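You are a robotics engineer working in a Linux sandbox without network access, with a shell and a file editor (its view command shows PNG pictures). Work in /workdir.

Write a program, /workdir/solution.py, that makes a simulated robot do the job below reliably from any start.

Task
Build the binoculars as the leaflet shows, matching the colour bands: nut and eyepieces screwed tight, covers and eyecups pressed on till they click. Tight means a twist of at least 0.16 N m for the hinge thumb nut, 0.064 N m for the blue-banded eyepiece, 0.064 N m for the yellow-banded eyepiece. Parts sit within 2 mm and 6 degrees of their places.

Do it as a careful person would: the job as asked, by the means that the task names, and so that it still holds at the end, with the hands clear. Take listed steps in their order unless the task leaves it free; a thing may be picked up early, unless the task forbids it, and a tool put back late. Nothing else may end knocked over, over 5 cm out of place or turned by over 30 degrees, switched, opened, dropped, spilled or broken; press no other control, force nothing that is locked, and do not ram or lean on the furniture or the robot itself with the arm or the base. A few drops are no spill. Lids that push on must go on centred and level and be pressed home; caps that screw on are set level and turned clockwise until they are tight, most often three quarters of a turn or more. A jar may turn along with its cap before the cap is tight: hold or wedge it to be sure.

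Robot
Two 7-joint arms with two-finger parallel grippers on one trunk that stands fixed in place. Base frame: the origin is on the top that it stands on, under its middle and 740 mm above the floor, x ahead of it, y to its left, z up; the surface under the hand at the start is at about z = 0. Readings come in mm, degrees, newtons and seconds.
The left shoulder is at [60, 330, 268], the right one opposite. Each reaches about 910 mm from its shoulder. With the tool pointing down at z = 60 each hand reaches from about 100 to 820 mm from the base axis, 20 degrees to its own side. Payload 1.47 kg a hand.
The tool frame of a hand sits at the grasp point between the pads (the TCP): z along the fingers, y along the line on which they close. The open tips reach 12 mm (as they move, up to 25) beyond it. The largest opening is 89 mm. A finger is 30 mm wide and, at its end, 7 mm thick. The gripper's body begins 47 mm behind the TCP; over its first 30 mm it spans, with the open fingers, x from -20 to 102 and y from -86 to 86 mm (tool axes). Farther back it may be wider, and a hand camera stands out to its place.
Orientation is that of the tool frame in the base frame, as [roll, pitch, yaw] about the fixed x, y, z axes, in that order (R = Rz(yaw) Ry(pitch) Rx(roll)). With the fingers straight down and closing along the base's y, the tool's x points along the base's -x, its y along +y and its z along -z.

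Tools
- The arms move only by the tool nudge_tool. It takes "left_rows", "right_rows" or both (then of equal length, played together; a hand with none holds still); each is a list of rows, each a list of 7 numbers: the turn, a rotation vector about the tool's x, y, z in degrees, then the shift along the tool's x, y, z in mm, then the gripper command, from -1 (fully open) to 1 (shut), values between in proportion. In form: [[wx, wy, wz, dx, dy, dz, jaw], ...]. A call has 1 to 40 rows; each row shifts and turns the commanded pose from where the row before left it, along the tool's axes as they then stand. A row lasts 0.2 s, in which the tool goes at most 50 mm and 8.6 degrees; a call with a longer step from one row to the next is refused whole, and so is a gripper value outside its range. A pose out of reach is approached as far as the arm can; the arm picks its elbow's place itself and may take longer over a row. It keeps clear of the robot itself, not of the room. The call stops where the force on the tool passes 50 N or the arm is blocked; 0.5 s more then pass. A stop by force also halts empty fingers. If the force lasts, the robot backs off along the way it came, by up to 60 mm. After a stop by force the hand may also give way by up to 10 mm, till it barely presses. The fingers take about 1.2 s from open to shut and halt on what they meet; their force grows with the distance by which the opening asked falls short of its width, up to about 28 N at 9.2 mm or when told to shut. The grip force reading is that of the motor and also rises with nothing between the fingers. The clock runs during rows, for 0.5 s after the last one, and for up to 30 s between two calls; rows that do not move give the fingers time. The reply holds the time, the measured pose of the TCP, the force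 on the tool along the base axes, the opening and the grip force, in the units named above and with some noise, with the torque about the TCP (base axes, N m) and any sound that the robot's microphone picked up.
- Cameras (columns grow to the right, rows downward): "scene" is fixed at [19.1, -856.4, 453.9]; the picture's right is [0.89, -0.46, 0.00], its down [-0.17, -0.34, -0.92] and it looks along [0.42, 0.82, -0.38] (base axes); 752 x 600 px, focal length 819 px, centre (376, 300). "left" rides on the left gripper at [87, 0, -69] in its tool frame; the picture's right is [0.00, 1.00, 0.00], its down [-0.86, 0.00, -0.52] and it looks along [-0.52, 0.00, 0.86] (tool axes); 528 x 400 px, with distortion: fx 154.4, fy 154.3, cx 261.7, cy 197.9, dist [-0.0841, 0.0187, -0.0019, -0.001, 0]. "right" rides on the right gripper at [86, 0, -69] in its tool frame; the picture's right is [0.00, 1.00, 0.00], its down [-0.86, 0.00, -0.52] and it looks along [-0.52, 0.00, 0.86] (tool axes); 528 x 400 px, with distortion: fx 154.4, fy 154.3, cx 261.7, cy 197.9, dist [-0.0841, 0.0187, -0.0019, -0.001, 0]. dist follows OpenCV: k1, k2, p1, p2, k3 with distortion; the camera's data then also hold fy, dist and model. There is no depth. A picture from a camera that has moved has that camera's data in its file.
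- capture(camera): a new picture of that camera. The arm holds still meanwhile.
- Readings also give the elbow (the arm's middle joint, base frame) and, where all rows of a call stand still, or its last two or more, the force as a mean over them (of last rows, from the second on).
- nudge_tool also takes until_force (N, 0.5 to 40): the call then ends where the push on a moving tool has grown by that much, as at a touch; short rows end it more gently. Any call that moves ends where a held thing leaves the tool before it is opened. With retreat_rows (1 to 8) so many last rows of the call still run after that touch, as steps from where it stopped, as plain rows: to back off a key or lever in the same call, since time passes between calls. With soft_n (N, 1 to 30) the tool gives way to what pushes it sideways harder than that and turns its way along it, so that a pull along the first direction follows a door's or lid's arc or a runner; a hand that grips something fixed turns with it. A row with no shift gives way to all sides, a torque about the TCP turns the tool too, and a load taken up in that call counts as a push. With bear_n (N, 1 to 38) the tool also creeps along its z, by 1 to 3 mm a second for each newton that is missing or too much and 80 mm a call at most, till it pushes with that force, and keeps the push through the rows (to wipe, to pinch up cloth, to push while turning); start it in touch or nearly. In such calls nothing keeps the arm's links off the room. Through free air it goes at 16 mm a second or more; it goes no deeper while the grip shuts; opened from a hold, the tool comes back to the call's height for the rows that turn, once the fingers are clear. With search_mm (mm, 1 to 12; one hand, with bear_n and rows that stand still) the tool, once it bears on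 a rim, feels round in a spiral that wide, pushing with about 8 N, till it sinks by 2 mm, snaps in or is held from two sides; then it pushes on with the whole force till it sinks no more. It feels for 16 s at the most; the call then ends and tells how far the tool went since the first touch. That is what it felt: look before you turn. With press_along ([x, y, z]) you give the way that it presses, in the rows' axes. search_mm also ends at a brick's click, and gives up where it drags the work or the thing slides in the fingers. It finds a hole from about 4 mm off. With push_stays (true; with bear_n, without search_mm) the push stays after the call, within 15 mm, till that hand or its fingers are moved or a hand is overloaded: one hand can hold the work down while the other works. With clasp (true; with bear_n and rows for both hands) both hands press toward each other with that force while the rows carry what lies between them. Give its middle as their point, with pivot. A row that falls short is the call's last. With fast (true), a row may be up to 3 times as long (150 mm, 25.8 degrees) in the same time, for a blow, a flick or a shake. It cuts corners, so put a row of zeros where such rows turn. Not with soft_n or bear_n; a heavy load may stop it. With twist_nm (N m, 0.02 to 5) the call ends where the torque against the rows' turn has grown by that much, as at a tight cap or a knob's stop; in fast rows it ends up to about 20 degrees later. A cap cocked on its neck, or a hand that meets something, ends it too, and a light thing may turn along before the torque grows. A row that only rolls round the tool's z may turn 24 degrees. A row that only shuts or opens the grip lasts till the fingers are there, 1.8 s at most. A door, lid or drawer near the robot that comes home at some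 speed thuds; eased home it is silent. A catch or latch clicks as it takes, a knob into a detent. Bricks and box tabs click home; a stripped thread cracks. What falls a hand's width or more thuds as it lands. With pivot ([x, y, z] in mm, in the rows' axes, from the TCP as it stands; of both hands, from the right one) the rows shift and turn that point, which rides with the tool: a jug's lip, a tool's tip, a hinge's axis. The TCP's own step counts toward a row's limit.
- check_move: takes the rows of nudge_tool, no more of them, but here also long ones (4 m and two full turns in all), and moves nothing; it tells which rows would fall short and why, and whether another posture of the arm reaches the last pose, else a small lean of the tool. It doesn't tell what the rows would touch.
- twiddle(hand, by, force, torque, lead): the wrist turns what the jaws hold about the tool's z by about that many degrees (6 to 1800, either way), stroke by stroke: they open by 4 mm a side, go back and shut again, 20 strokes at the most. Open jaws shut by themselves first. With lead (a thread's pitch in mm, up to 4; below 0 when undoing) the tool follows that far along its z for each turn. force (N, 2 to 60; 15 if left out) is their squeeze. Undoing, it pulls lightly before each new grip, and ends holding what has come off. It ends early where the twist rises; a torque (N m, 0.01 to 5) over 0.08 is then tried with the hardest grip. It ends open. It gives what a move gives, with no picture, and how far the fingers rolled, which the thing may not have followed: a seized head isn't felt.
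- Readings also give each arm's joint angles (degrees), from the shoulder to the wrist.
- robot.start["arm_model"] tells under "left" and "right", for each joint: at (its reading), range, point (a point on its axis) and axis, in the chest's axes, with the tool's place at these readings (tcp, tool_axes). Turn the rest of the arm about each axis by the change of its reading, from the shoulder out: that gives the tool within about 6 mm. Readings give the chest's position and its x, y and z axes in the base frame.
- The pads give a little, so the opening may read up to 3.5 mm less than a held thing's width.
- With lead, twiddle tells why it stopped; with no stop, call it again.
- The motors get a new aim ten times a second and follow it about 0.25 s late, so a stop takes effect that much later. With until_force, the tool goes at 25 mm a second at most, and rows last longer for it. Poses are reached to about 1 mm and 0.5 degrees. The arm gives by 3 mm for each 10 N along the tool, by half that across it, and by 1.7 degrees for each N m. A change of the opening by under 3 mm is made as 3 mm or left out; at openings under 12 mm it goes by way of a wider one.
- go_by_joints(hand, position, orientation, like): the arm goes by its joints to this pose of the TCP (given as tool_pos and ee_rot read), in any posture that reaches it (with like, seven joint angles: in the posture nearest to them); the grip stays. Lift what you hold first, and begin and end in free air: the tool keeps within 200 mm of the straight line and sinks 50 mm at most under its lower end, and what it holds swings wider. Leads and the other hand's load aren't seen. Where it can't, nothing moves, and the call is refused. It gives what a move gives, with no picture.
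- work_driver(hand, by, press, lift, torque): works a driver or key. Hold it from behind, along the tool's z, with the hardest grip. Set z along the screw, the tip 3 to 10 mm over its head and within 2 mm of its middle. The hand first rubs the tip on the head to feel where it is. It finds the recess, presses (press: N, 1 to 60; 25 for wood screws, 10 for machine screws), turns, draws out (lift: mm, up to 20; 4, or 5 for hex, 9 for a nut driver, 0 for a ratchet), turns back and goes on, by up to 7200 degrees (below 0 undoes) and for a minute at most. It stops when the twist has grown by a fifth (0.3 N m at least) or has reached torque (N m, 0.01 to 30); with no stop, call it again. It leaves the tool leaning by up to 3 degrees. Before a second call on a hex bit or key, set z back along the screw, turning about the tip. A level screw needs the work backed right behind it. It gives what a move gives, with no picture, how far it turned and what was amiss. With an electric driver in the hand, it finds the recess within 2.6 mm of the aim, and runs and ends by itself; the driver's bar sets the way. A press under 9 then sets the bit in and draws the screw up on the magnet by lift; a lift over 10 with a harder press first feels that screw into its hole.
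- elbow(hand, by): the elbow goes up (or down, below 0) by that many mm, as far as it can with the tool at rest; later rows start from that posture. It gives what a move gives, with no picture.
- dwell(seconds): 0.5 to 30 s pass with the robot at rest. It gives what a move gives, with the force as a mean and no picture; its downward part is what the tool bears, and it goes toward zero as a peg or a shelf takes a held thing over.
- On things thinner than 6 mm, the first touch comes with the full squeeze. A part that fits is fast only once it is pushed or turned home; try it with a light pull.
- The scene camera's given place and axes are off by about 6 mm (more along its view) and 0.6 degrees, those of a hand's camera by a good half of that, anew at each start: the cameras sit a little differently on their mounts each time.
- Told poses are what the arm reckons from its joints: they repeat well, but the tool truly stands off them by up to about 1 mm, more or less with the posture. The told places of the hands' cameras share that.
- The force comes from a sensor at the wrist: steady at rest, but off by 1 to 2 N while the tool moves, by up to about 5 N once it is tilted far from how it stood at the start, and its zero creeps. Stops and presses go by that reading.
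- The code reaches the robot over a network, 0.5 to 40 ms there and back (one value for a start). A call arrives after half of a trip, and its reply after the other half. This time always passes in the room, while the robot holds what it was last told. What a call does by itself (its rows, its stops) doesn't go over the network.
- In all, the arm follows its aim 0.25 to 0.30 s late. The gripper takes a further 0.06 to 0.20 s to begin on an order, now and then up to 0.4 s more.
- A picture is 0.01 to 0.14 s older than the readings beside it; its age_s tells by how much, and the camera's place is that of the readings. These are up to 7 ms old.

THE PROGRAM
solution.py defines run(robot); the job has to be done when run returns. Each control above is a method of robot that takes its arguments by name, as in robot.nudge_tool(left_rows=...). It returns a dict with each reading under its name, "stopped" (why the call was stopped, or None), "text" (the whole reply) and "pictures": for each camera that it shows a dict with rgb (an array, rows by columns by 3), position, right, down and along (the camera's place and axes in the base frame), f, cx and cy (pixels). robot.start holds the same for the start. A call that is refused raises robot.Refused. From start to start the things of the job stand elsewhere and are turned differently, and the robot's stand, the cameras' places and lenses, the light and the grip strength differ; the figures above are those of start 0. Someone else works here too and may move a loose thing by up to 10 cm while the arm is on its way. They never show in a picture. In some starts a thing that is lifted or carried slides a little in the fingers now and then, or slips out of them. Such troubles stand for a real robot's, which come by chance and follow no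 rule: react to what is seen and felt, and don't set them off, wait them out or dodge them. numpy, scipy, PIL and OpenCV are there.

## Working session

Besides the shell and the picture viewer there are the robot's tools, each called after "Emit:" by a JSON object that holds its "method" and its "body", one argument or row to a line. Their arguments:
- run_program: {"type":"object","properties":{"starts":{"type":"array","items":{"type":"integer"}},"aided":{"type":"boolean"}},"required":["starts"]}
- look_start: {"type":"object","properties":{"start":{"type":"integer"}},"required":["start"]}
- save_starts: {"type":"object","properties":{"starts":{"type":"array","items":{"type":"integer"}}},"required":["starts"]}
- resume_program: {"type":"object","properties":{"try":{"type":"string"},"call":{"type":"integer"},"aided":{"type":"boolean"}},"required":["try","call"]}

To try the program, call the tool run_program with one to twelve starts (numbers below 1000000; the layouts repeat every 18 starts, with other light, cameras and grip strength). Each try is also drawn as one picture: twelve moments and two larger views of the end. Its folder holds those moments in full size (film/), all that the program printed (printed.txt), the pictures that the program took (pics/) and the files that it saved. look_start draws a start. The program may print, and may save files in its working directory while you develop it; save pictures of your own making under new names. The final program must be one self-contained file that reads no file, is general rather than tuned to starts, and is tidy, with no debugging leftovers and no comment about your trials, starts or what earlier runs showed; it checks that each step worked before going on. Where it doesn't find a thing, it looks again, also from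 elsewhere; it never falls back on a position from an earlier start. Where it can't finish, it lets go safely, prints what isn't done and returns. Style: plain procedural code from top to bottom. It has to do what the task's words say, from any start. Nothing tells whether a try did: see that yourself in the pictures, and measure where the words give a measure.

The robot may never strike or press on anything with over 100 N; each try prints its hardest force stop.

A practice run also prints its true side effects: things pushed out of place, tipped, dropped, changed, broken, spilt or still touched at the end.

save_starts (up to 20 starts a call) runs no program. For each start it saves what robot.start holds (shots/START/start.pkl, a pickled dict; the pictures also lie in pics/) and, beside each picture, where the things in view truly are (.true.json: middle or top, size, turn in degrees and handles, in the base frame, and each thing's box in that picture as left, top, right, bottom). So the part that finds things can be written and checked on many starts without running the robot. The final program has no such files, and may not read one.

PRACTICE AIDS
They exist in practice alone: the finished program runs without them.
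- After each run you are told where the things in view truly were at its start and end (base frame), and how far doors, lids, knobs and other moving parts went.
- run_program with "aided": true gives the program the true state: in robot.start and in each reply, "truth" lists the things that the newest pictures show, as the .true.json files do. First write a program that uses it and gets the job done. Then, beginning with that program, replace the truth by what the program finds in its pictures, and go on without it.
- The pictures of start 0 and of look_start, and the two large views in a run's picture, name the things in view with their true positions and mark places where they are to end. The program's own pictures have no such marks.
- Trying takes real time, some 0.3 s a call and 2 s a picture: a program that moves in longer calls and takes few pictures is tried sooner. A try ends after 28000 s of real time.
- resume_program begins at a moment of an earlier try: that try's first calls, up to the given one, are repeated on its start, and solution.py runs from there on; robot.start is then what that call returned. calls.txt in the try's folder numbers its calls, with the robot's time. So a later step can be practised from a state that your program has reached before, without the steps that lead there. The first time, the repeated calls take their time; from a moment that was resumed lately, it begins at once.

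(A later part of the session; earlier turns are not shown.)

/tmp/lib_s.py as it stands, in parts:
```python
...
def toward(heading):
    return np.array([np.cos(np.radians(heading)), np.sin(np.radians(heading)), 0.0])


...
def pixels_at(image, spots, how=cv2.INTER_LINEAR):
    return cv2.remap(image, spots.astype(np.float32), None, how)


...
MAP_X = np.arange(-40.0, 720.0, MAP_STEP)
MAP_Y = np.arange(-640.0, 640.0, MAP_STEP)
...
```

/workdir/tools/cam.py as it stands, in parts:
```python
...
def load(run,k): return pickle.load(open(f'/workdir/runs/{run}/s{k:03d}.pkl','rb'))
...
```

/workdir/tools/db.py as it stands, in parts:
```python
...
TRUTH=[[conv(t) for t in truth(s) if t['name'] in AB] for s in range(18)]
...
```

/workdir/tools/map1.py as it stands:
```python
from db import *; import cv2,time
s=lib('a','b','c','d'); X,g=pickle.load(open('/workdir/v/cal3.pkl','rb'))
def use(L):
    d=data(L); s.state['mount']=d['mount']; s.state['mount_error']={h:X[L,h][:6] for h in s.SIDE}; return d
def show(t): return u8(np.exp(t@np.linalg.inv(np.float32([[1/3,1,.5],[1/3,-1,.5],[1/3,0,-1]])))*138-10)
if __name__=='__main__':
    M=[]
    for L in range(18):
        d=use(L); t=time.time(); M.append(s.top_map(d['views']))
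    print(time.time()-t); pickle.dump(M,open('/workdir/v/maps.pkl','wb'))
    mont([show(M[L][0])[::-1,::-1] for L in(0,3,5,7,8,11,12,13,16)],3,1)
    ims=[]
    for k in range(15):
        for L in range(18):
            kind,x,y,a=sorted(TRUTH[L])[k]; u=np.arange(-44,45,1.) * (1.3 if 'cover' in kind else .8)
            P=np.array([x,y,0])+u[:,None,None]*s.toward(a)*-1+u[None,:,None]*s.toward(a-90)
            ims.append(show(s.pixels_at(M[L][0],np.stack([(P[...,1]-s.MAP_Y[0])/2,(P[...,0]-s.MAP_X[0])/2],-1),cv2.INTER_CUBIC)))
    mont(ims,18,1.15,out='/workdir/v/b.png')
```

View /workdir/v/a.png

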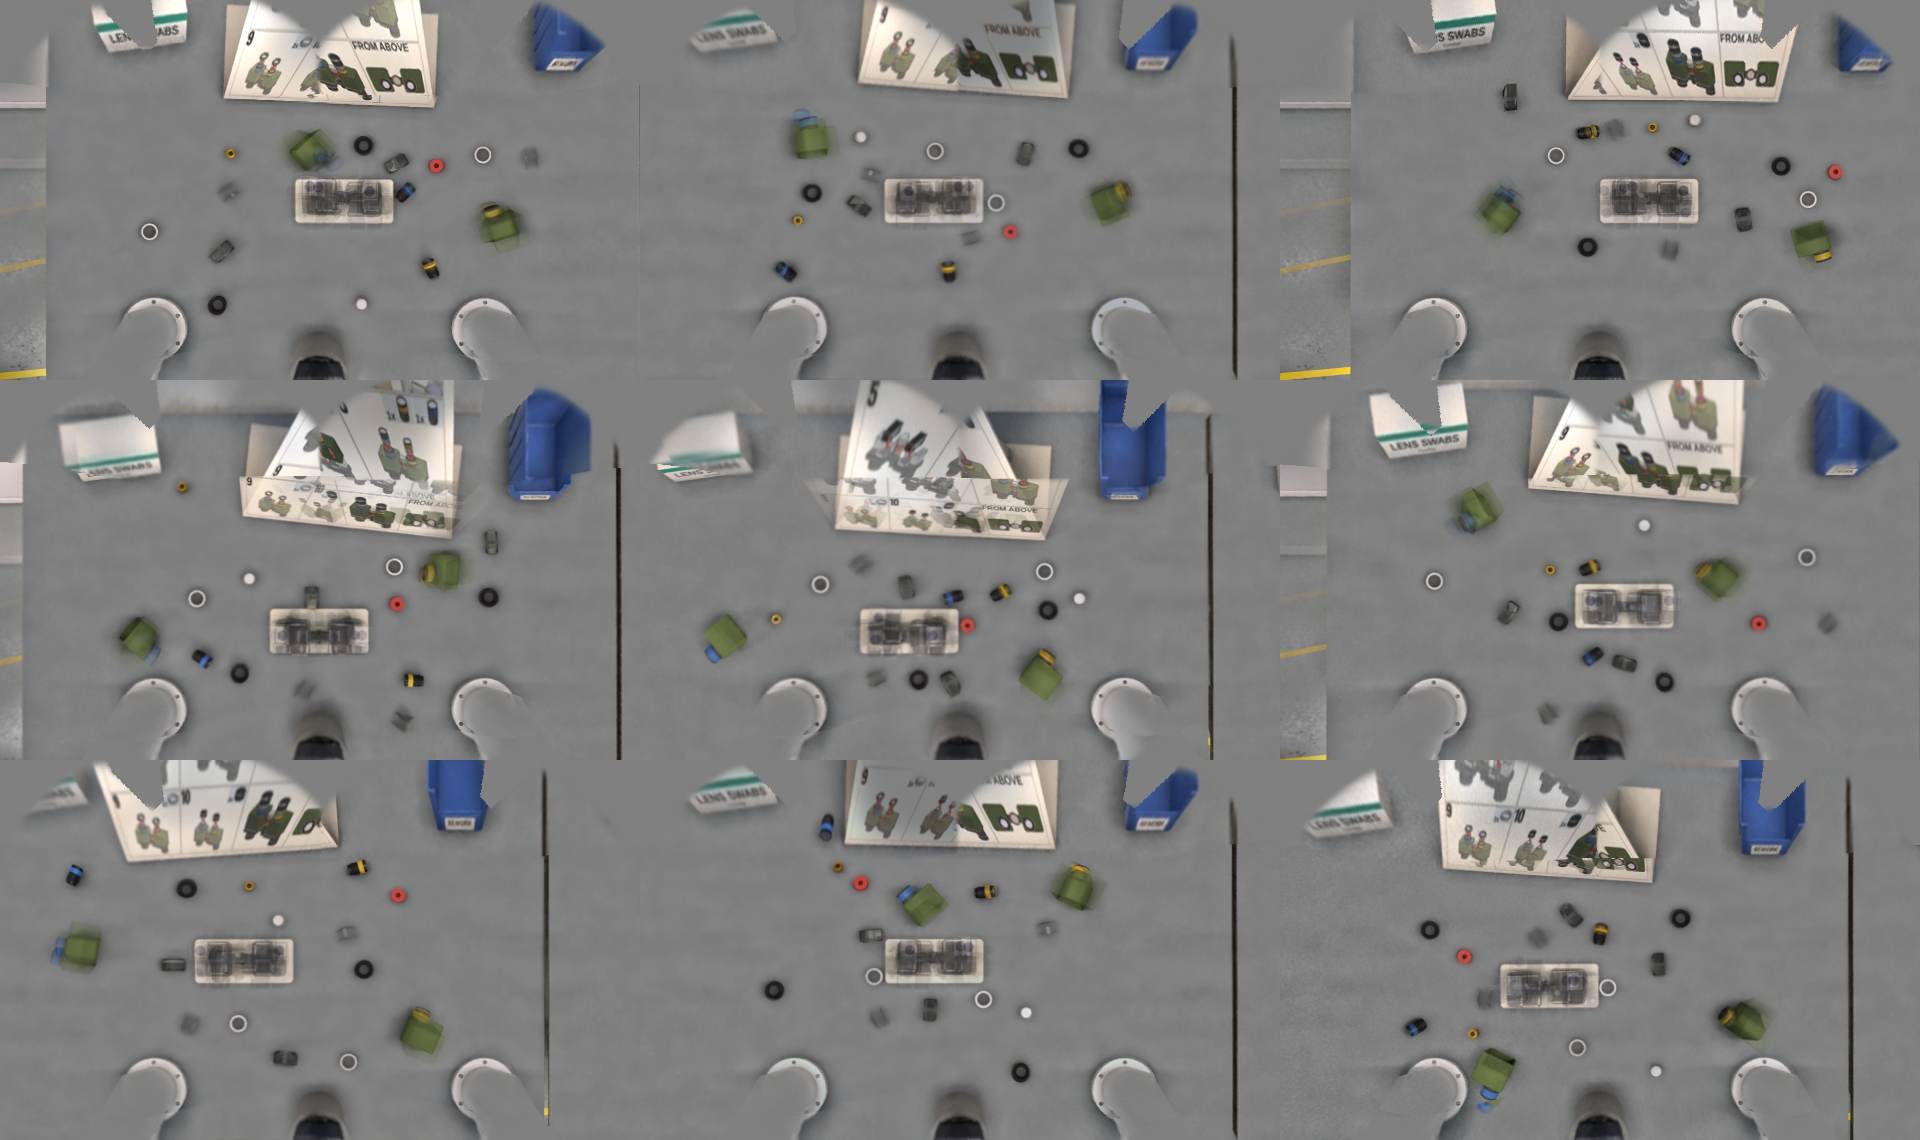

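View /workdir/v/b.png

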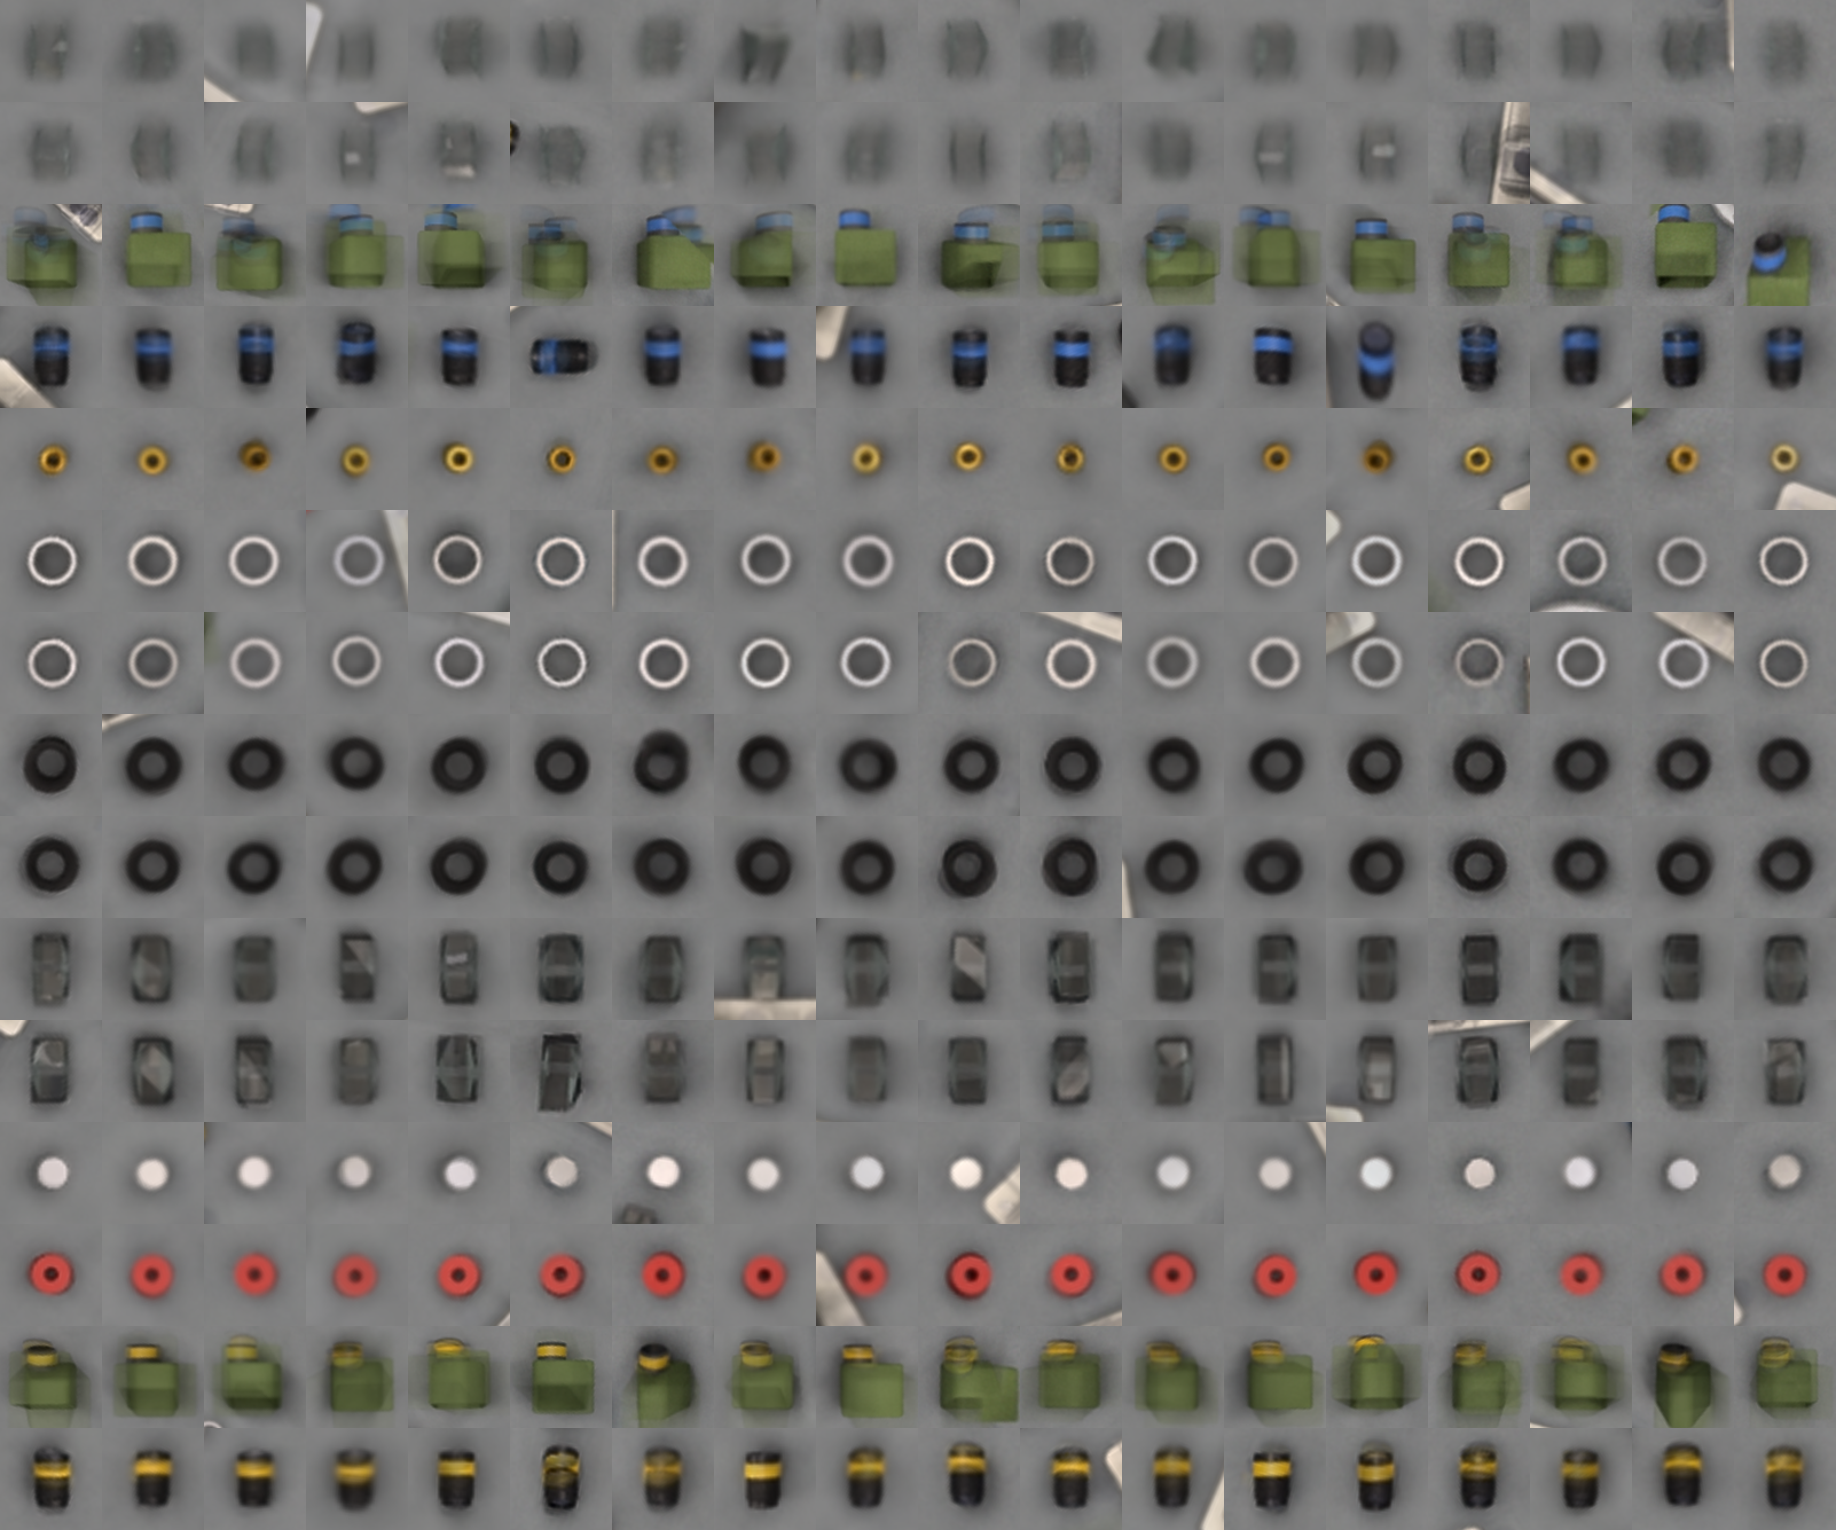

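```bash
cd /workdir/tools; cat > map2.py <<'EOF'
from map1 import *
M=pickle.load(open('/workdir/v/maps.pkl','rb')); u=np.arange(-60,61,1.); A={}
for L in range(18):
    for kind,x,y,a in TRUTH[L]:
        if L==5 and kind=='blue eyepiece': continue
        P=np.array([x,y,0])+u[:,None,None]*s.toward(a)+u[None,:,None]*s.toward(a+90)
        A.setdefault(kind,[]).append(s.pixels_at(M[L][0],np.stack([(P[...,1]-s.MAP_Y[0])/2,(P[...,0]-s.MAP_X[0])/2],-1),cv2.INTER_CUBIC))
r=np.hypot(*np.meshgrid(u,u))
for k,v in A.items():
    m=np.median(v,0)
    if any(w in k for w in('prism','cover','eyep')):
        st=6 if 'cover' in k else 3; c=72 if 'cover' in k else 60
        print(k,'along',u[60-8*st:60+8*st+1:st].astype(int).tolist()); [print('  ',np.round(m[60-8*st:60+8*st+1:st,c,j].astype(float),2).tolist()) for j in range(3)]
        print('  across',np.round(m[56,60-8*st:60+8*st+1:st,0].astype(float),2).tolist())
    else:
        print(k); [print('  ',[round(float(m[abs(r-q)<1,j].mean()),2) for q in range(0,28,2)]) for j in range(3 if k in('collar','red ring') else 1)]
EOF
python3 map2.py
```

```text
collar
   [-1.01, -0.93, -0.67, -0.24, -0.2, -0.26, -0.19, -0.13, -0.09, -0.06, -0.04, -0.02, -0.01, -0.0]
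   [0.23, 0.25, 0.26, 0.24, 0.2, 0.13, 0.05, 0.01, 0.0, 0.0, 0.0, 0.0, -0.0, -0.0]
   [0.68, 0.87, 0.96, 0.86, 0.68, 0.37, 0.11, 0.02, 0.0, 0.0, -0.0, -0.0, -0.0, -0.0]
red ring
   [-0.92, -0.93, -0.71, -0.32, -0.22, -0.22, -0.22, -0.27, -0.23, -0.15, -0.1, -0.06, -0.04, -0.02]
   [0.55, 0.74, 0.87, 0.87, 0.88, 0.87, 0.76, 0.53, 0.23, 0.06, 0.01, 0.0, 0.0, 0.0]
   [0.32, 0.43, 0.51, 0.51, 0.52, 0.51, 0.44, 0.3, 0.13, 0.03, 0.01, 0.0, 0.0, -0.0]
mounted prism along [-24, -21, -18, -15, -12, -9, -6, -3, 0, 3, 6, 9, 12, 15, 18, 21, 24]
   [-0.41, -0.65, -0.63, -0.64, -0.65, -0.61, -0.61, -0.46, -0.44, -0.45, -0.59, -0.63, -0.64, -0.66, -0.68, -0.82, -0.49]
   [0.01, 0.02, 0.03, 0.03, 0.03, 0.03, 0.03, 0.02, 0.01, 0.02, 0.02, 0.03, 0.03, 0.03, 0.03, 0.02, 0.01]
   [0.01, 0.03, 0.05, 0.06, 0.06, 0.06, 0.05, 0.04, 0.03, 0.03, 0.05, 0.06, 0.06, 0.05, 0.05, 0.04, 0.01]
  across [-0.09, -0.13, -0.19, -0.31, -0.44, -0.47, -0.5, -0.51, -0.5, -0.52, -0.51, -0.5, -0.44, -0.29, -0.19, -0.12, -0.08]
bare prism along [-24, -21, -18, -15, -12, -9, -6, -3, 0, 3, 6, 9, 12, 15, 18, 21, 24]
   [-0.03, -0.09, -0.14, -0.2, -0.23, -0.25, -0.27, -0.27, -0.27, -0.28, -0.27, -0.27, -0.25, -0.21, -0.16, -0.11, -0.06]
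   [-0.0, -0.0, -0.0, -0.0, 0.0, 0.0, -0.0, 0.0, -0.0, -0.0, 0.0, -0.0, 0.0, -0.0, -0.0, -0.0, -0.0]
   [0.0, 0.01, 0.01, 0.01, 0.01, 0.02, 0.01, 0.01, 0.01, 0.01, 0.01, 0.01, 0.01, 0.01, 0.01, 0.01, 0.0]
  across [-0.05, -0.08, -0.12, -0.2, -0.29, -0.34, -0.32, -0.29, -0.28, -0.27, -0.29, -0.34, -0.32, -0.21, -0.14, -0.08, -0.04]
dioptre ring
   [-0.3, -0.31, -0.33, -0.35, -0.39, -0.39, -0.13, 0.3, 0.31, -0.04, -0.15, -0.12, -0.08, -0.05]
nut
   [0.49, 0.49, 0.49, 0.48, 0.44, 0.24, -0.05, -0.16, -0.14, -0.1, -0.07, -0.04, -0.02, -0.01]
blue cover along [-48, -42, -36, -30, -24, -18, -12, -6, 0, 6, 12, 18, 24, 30, 36, 42, 48]
   [-0.1, -0.25, -0.43, -0.45, -0.45, -0.42, -0.41, -0.35, -0.33, -0.36, -0.37, -0.49, -0.5, -0.42, -0.31, -0.23, -0.11]
   [-0.0, -0.02, -0.07, -0.1, -0.1, -0.1, -0.1, -0.1, -0.1, -0.1, -0.1, -0.1, -0.09, -0.09, -0.11, -0.05, -0.01]
   [0.01, 0.08, 0.29, 0.4, 0.4, 0.4, 0.4, 0.38, 0.39, 0.39, 0.35, 0.18, 0.04, -0.05, -0.19, -0.09, -0.03]
  across [-0.13, -0.21, -0.32, -0.41, -0.38, -0.37, -0.35, -0.34, -0.33, -0.32, -0.35, -0.45, -0.52, -0.53, -0.32, -0.21, -0.11]
blue eyepiece along [-24, -21, -18, -15, -12, -9, -6, -3, 0, 3, 6, 9, 12, 15, 18, 21, 24]
   [-0.24, -0.51, -0.88, -0.85, -0.95, -1.02, -1.01, -0.92, -0.73, -0.45, -0.29, -0.36, -0.5, -0.55, -0.47, -0.42, -0.26]
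   [0.01, 0.01, 0.03, 0.04, 0.05, 0.06, 0.03, 0.0, -0.11, -0.2, -0.24, -0.21, -0.12, -0.08, 0.01, -0.01, 0.0]
   [0.0, 0.0, -0.0, -0.02, 0.01, 0.01, -0.02, -0.05, -0.26, -0.39, -0.46, -0.44, -0.3, -0.2, -0.05, -0.04, -0.01]
  across [-0.06, -0.11, -0.21, -0.28, -0.73, -1.24, -1.15, -0.97, -0.98, -0.96, -1.1, -1.18, -0.63, -0.28, -0.22, -0.13, -0.09]
eyecup
   [-0.56, -0.56, -0.58, -0.59, -0.66, -0.97, -1.26, -1.25, -1.15, -0.82, -0.42, -0.21, -0.14, -0.09]
yellow cover along [-48, -42, -36, -30, -24, -18, -12, -6, 0, 6, 12, 18, 24, 30, 36, 42, 48]
   [-0.14, -0.29, -0.46, -0.5, -0.49, -0.42, -0.42, -0.41, -0.46, -0.48, -0.41, -0.42, -0.35, -0.36, -0.52, -0.3, -0.12]
   [-0.02, -0.03, -0.07, -0.1, -0.1, -0.1, -0.09, -0.09, -0.09, -0.08, -0.02, 0.03, 0.08, 0.1, 0.07, 0.02, 0.0]
   [0.06, 0.11, 0.28, 0.4, 0.4, 0.4, 0.4, 0.4, 0.4, 0.4, 0.43, 0.48, 0.65, 0.67, 0.37, 0.05, 0.0]
  across [-0.16, -0.27, -0.41, -0.54, -0.54, -0.47, -0.37, -0.36, -0.36, -0.39, -0.43, -0.47, -0.59, -0.6, -0.38, -0.24, -0.14]
yellow eyepiece along [-24, -21, -18, -15, -12, -9, -6, -3, 0, 3, 6, 9, 12, 15, 18, 21, 24]
   [-0.22, -0.45, -0.81, -0.86, -0.93, -1.03, -0.99, -0.93, -0.76, -0.39, -0.21, -0.18, -0.3, -0.42, -0.53, -0.4, -0.26]
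   [0.0, 0.01, 0.03, 0.05, 0.05, 0.06, 0.07, 0.1, 0.14, 0.15, 0.17, 0.17, 0.14, 0.1, 0.08, 0.02, 0.01]
   [-0.0, 0.01, -0.02, -0.02, 0.02, 0.04, 0.09, 0.2, 0.43, 0.67, 0.82, 0.81, 0.65, 0.36, 0.2, 0.04, 0.01]
  across [-0.11, -0.15, -0.2, -0.31, -0.6, -1.33, -1.27, -1.07, -0.96, -0.92, -1.11, -1.24, -0.72, -0.25, -0.15, -0.1, -0.07]
```

```bash
cd /workdir; ls; ls src tools; wc src/* tools/*
```

```text
dev_collect.py
e1.py
pics
runs
shots
solution.py
src
start0
tools
v
src:
a_head.py
b_arm.py
c_cam.py
d_map.py

tools:
base0.py
cal1.py
cal2.py
cal3.py
cam.py
db.py
fuse1.py
geo1.py
geo2.py
ik.py
kin.py
layouts.py
map1.py
map2.py
mont.py
   54   171  1430 src/a_head.py
  141   804  6359 src/b_arm.py
   45   234  1977 src/c_cam.py
   53   336  2617 src/d_map.py
   90   323  4859 tools/base0.py
   44   138  2727 tools/cal1.py
   49   194  3518 tools/cal2.py
   62   259  4403 tools/cal3.py
   32    89  2063 tools/cam.py
   19   125  1855 tools/db.py
   22    51  1240 tools/fuse1.py
   58   200  3871 tools/geo1.py
   12    36   746 tools/geo2.py
   27    65  1715 tools/ik.py
   11    29   560 tools/kin.py
   13    58   982 tools/layouts.py
   18    61  1034 tools/map1.py
   16    77  1032 tools/map2.py
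   18    56   850 tools/mont.py
  784  3306 43838 total
```

```bash
cd /workdir; cat src/a_head.py src/b_arm.py src/c_cam.py src/d_map.py
```

```text
"""Builds the binoculars: finds the parts with the hand cameras and fits them in the leaflet's order.

Lengths are in mm and angles in degrees. A hand's attitude is a heading (where its camera side
points on the table) and a tilt about the closing line (above 0 raises the camera).
"""
import cv2
import numpy as np
from scipy.ndimage import gaussian_filter1d
from scipy.optimize import least_squares
from scipy.spatial.transform import Rotation

SIDE = {"left": 1, "right": -1}
OTHER = {"left": "right", "right": "left"}
UP = np.array([0.0, 0.0, 1.0])
FULL_GAP = 89.0
TRAVEL_Z = 320.0
CAMERA_ON_TOOL = np.array([87.0, 0.0, -69.0])

state = {}


# ---------------------------------------------------------------- geometry

def wrap(angle):
    return (angle + 180) % 360 - 180


def toward(heading):
    return np.array([np.cos(np.radians(heading)), np.sin(np.radians(heading)), 0.0])


def bearing(vector):
    return np.degrees(np.arctan2(vector[1], vector[0]))


def about(axis, angle):
    return Rotation.from_euler(axis, angle, degrees=True).as_matrix()


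def attitude(heading, tilt=0.0):
    return about("z", heading) @ np.diag([1.0, -1.0, -1.0]) @ about("y", tilt)


def unit(vectors):
    return vectors / np.maximum(np.linalg.norm(vectors, axis=-1, keepdims=True), 1e-9)


def dot(a, b):
    return (a * b).sum(-1)


def angle_about(a, b, axis):
    return np.degrees(np.arctan2(dot(np.cross(a, b), axis), dot(a, b)))


# ---------------------------------------------------------------- arms

JOINT_LOW = np.array([-170, -110, -170, 5, -170, -90, -165])
JOINT_HIGH = np.array([170, 112, 170, 172, 170, 172, 165])


def shoulder(hand):
    return np.array([60.0, 330.0 * SIDE[hand], 268.0])


def tip_reach(gap):
    """How far the finger tips stand beyond the TCP at this opening."""
    return np.sqrt(55 ** 2 - (gap / 2 - 9) ** 2) - 30.04


def easy_posture(hand, position, axes):
    """The least strained joint angles for a tool pose and their strain, or (None, inf)."""
    sign = -SIDE[hand]
    q7 = np.tile(np.arange(-164, 165, 4.0), 4)
    fold, flip = np.repeat([[1, 1, -1, -1], [1, -1, 1, -1]], len(q7) // 4, axis=1)
    roll, z7 = np.radians(sign * q7)[:, None], axes[:, 2]
    x6 = np.sin(roll) * axes[:, 1] - np.cos(roll) * axes[:, 0]
    span = position - 246.8 * z7 + 76 * x6 - shoulder(hand)
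    length, line = np.linalg.norm(span, axis=1), unit(span)
    upper, fore = np.hypot(293, 52.5), np.hypot(342.5, 77.5)
    bend = (length ** 2 - upper ** 2 - fore ** 2) / (2 * upper * fore)
    q4 = np.arccos(np.clip(bend, -1, 1)) + np.arctan2(52.5, 293) + np.arctan2(77.5, 342.5)
    sideways, forward = dot(line, x6), dot(line, z7)
    lean = (342.5 + 293 * np.cos(q4) + 52.5 * np.sin(q4)) / length / np.maximum(np.hypot(sideways, forward), 1e-9)
    pitch = (np.arctan2(sideways, forward) + fold * np.arccos(np.clip(lean, -1, 1)))[:, None]
    z4 = np.cos(pitch) * z7 + np.sin(pitch) * x6
    x4 = unit(line - dot(line, z4)[:, None] * z4) * np.sign(52.5 * np.cos(q4) - 293 * np.sin(q4) - 77.5)[:, None]
    y4 = np.cross(z4, x4)
    z3 = np.cos(q4)[:, None] * z4 - np.sin(q4)[:, None] * x4
    y2, y6 = unit(np.cross(UP, z3)) * flip[:, None], np.cross(z7, x6)
    joints = np.c_[sign * angle_about(np.array([0.0, 1.0, 0.0]), y2, UP), angle_about(UP, z3, y2),
                   sign * angle_about(y2, y4, z3), np.degrees(q4), sign * angle_about(y4, y6, z4),
                   angle_about(z4, z7, y6), q7]
    joints = joints[(abs(bend) < 1) & (abs(lean) < 1) & np.all((joints > JOINT_LOW) & (joints < JOINT_HIGH), axis=1)]
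    if not len(joints):
        return None, np.inf
    margin = np.minimum(joints - JOINT_LOW, JOINT_HIGH - joints)
    strain = (joints[:, 2] / 60) ** 2 + (joints[:, 4] / 90) ** 2 + (np.maximum(1 - margin / 20, 0) ** 2).sum(1)
    return joints[np.argmin(strain)], strain.min()


def command(name, **arguments):
    reply = getattr(state["robot"], name)(**arguments)
    if "left_tool_pos" in reply and name != "check_move":
        state["reply"] = reply
    return reply


def reading(hand, name):
    return np.array(state["reply"][hand + "_" + name], float)


def tool_pose(hand):
    return reading(hand, "tool_pos"), about("xyz", reading(hand, "ee_rot"))


def heading_and_tilt(axes):
    heading = bearing(axes[:, 1]) + 90
    return heading, np.degrees(np.arctan2(axes[:, 2] @ toward(heading), -axes[2, 2]))


def rows_through(hand, poses):
    position, axes = tool_pose(hand)
    rows = []
    for next_position, next_axes in poses:
        turn = Rotation.from_matrix(axes.T @ next_axes).as_rotvec(degrees=True)
        rows.append([*turn.tolist(), *(axes.T @ (next_position - position)).tolist(), state["jaw"][hand]])
        position, axes = next_position, next_axes
    return rows


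def in_steps(start, poses, step=45.0, turn=8.0):
    """Cuts the way through the poses into steps that one row can make."""
    steps = []
    for (p0, axes0), (p1, axes1) in zip([start] + poses, poses):
        spin = Rotation.from_matrix(axes0.T @ axes1).as_rotvec(degrees=True)
        count = int(max(np.linalg.norm(p1 - p0) / step, np.linalg.norm(spin) / turn)) + 1
        for share in np.arange(1, count + 1) / count:
            steps.append((p0 + share * (p1 - p0), axes0 @ Rotation.from_rotvec(share * spin, degrees=True).as_matrix()))
    return steps


def follow(hand, poses, step=45.0, rest=0, **options):
    """Moves through the poses; tells whether something stopped the hand."""
    steps = in_steps(tool_pose(hand), poses, step)
    rows = rows_through(hand, steps + steps[-1:] * rest)
    for first in range(0, len(rows), 40):
        if command("nudge_tool", **{hand + "_rows": rows[first:first + 40]}, **options)["stopped"]:
            return True
    return False


def set_gap(hand, gap):
    state["jaw"][hand] = float(np.clip(1 - 2 * gap / FULL_GAP, -1, 1))
    command("nudge_tool", **{hand + "_rows": [[0, 0, 0, 0, 0, 0, state["jaw"][hand]]]})


def swing(hand, position, axes, level):
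    """Poses that take the tool up to the level, round the shoulder and down to the given pose."""
    joints = easy_posture(hand, position, axes)[0]
    ends = []
    for (point, frame), roll in ((tool_pose(hand), reading(hand, "joint angles")[6]),
                                 ((position, axes), 0.0 if joints is None else joints[6])):
        offset = point - shoulder(hand)
        heading, tilt = heading_and_tilt(frame)
        twist = roll * SIDE[hand] + wrap(heading - bearing(offset) - roll * SIDE[hand])
        ends.append(np.array([np.hypot(*offset[:2]), bearing(offset), twist, tilt, max(level, point[2])]))
    change = ends[1] - ends[0]
    length = np.hypot(change[0], np.radians(change[1]) * max(ends[0][0], ends[1][0]))
    count = int(max(np.hypot(length, change[4]) / 44, np.hypot(change[1] + change[2], change[3]) / 7.9)) + 1
    poses = []
    for radius, azimuth, twist, tilt, height in np.linspace(ends[0], ends[1], count + 1):
        point = shoulder(hand) * [1, 1, 0] + radius * toward(azimuth) + height * UP
        poses.append((point, attitude(azimuth + twist, tilt)))
    return poses + [(position, axes)]


def arrived(hand, position, axes):
    now, now_axes = tool_pose(hand)
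    return np.linalg.norm(now - position) < 4 and Rotation.from_matrix(now_axes.T @ axes).magnitude() < np.radians(3)


def travel(hand, position, axes, level=TRAVEL_Z, rest=0):
    follow(hand, swing(hand, position, axes, level), rest=rest)
    return arrived(hand, position, axes)


def park(hand):
    position = shoulder(hand) * [1, 1, 0] + 380 * toward(60 * SIDE[hand]) + TRAVEL_Z * UP
    axes = attitude(60 * SIDE[hand])
    if not arrived(hand, position, axes):
        travel(hand, position, axes)
        if abs(reading(hand, "joint angles")[2]) > 15:
            command("elbow", hand=hand, by=200)


# ---------------------------------------------------------------- cameras

def picture_axes(picture):
    return np.array([picture["right"], picture["down"], picture["along"]], float)


def nominal_mount(hand):
    """The told place and axes of a hand camera in its tool's frame."""
    picture = state["robot"].start["pictures"][hand]
    position, axes = tool_pose(hand)
    return axes.T @ (np.array(picture["position"]) - position), picture_axes(picture) @ axes


def take_view(hand):
    picture = command("capture", camera=hand)["pictures"][hand]
    return {"hand": hand, "rgb": np.asarray(picture["rgb"], np.float32), "gap": float(reading(hand, "finger_gap")),
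            "position": tool_pose(hand)[0], "axes": picture_axes(picture).T @ state["mount"][hand][1],
            "focal": np.array([picture["f"], picture["fy"]]), "centre": np.array([picture["cx"], picture["cy"]]),
            "dist": np.array(picture["dist"], float)}


def aim(view, error=None):
    """Sets the view's camera place and axes from the tool pose and the mount's error."""
    error = state["mount_error"][view["hand"]] if error is None else error
    place, axes = state["mount"][view["hand"]]
    view["eye"] = view["position"] + view["axes"] @ (place + axes.T @ error[:3])
    view["frame"] = Rotation.from_rotvec(error[3:], degrees=True).as_matrix() @ axes @ view["axes"].T
    return view


def project(view, points):
    local = (points - view["eye"]) @ view["frame"].T
    x, y = np.moveaxis(np.clip(local[..., :2] / np.maximum(local[..., 2:], 1e-3), -4, 4), -1, 0)
    k1, k2, p1, p2 = view["dist"][:4]
    r2 = x * x + y * y
    gain = 1 + k1 * r2 + k2 * r2 * r2
    bent = np.stack([x * gain + 2 * p1 * x * y + p2 * (r2 + 2 * x * x),
                     y * gain + 2 * p2 * x * y + p1 * (r2 + 2 * y * y)], -1)
    return bent * view["focal"] + view["centre"]


def pixels_at(image, spots, how=cv2.INTER_LINEAR):
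    return cv2.remap(image, spots.astype(np.float32), None, how)


# ---------------------------------------------------------------- the table from above

MAP_STEP = 2.0
MAP_X = np.arange(-40.0, 720.0, MAP_STEP)
MAP_Y = np.arange(-640.0, 640.0, MAP_STEP)
MAP = np.stack(np.meshgrid(MAP_X, MAP_Y, [0.0], indexing="ij"), -1)[:, :, 0]
HAND_BLOCKS = [([-17, 0, -30], [17, 10, 1]), ([-20, 0, -47], [20, 36, -28])]


def open_picture(view):
    """Weights of the view's pixels: none on the hand itself, fading toward it and toward the border."""
    free = np.zeros(view["rgb"].shape[:2], np.uint8)
    free[2:280, 2:-2] = 1
    for side in (1, -1):
        for low, high in HAND_BLOCKS:
            corners = np.array(np.meshgrid(*zip(low, high)), float).reshape(3, -1).T
            corners[:, 1] = side * (corners[:, 1] + view["gap"] / 2 - 1)
            corners[corners[:, 2] > 0, 2] += tip_reach(view["gap"])
            spots = project(view, view["position"] + corners @ view["axes"].T)
            cv2.fillConvexPoly(free, cv2.convexHull(np.round(spots).astype(np.int32)), 0)
    return np.minimum(cv2.distanceTransform(free, cv2.DIST_L2, 3) / 15, 1)


def tones(rgb):
    """Lightness, red against green and yellow against blue, on a logarithmic scale."""
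    return np.log(np.maximum(rgb, 0) + 10) @ np.float32([[1 / 3, 1, 0.5], [1 / 3, -1, 0.5], [1 / 3, 0, -1]])


def table_tone(tone, weight):
    """The tone of the bare table at each cell, carried on under whatever lies on it."""
    level = np.median(tone[weight > 0.2 * weight.max()], axis=0)
    for spread, slack in ((40, 0.45), (20, 0.25), (14, 0.12)):
        off = abs(tone - level)
        bare = np.float32((off[..., 0] < slack) & (off[..., 1:].max(-1) < 0.09) & (weight > 0))[..., None]
        share = cv2.GaussianBlur(bare, (0, 0), spread)[..., None] + 0.03
        level = level + cv2.GaussianBlur((tone - level) * bare, (0, 0), spread) / share
    return level


def top_map(views, height=9.0):
    """Blends the views into a map of tones relative to the table's; also gives how well each cell is seen."""
    total, seen = np.zeros(MAP.shape, np.float32), np.zeros(MAP.shape[:2], np.float32)
    points = MAP + height * UP
    for view in views:
        spots, ray = project(aim(view), points), unit(points - view["eye"])
        weight = np.float32(pixels_at(open_picture(view), spots) * np.maximum(-ray[..., 2] - 0.55, 0) ** 4
                            * np.clip((ray @ view["frame"][2] - 0.45) * 10, 0, 1))
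        tone = tones(pixels_at(view["rgb"], spots))
        total += weight[..., None] * (tone - table_tone(tone, weight))
        seen += weight
    return total / (seen[..., None] + 1e-7), seen
```

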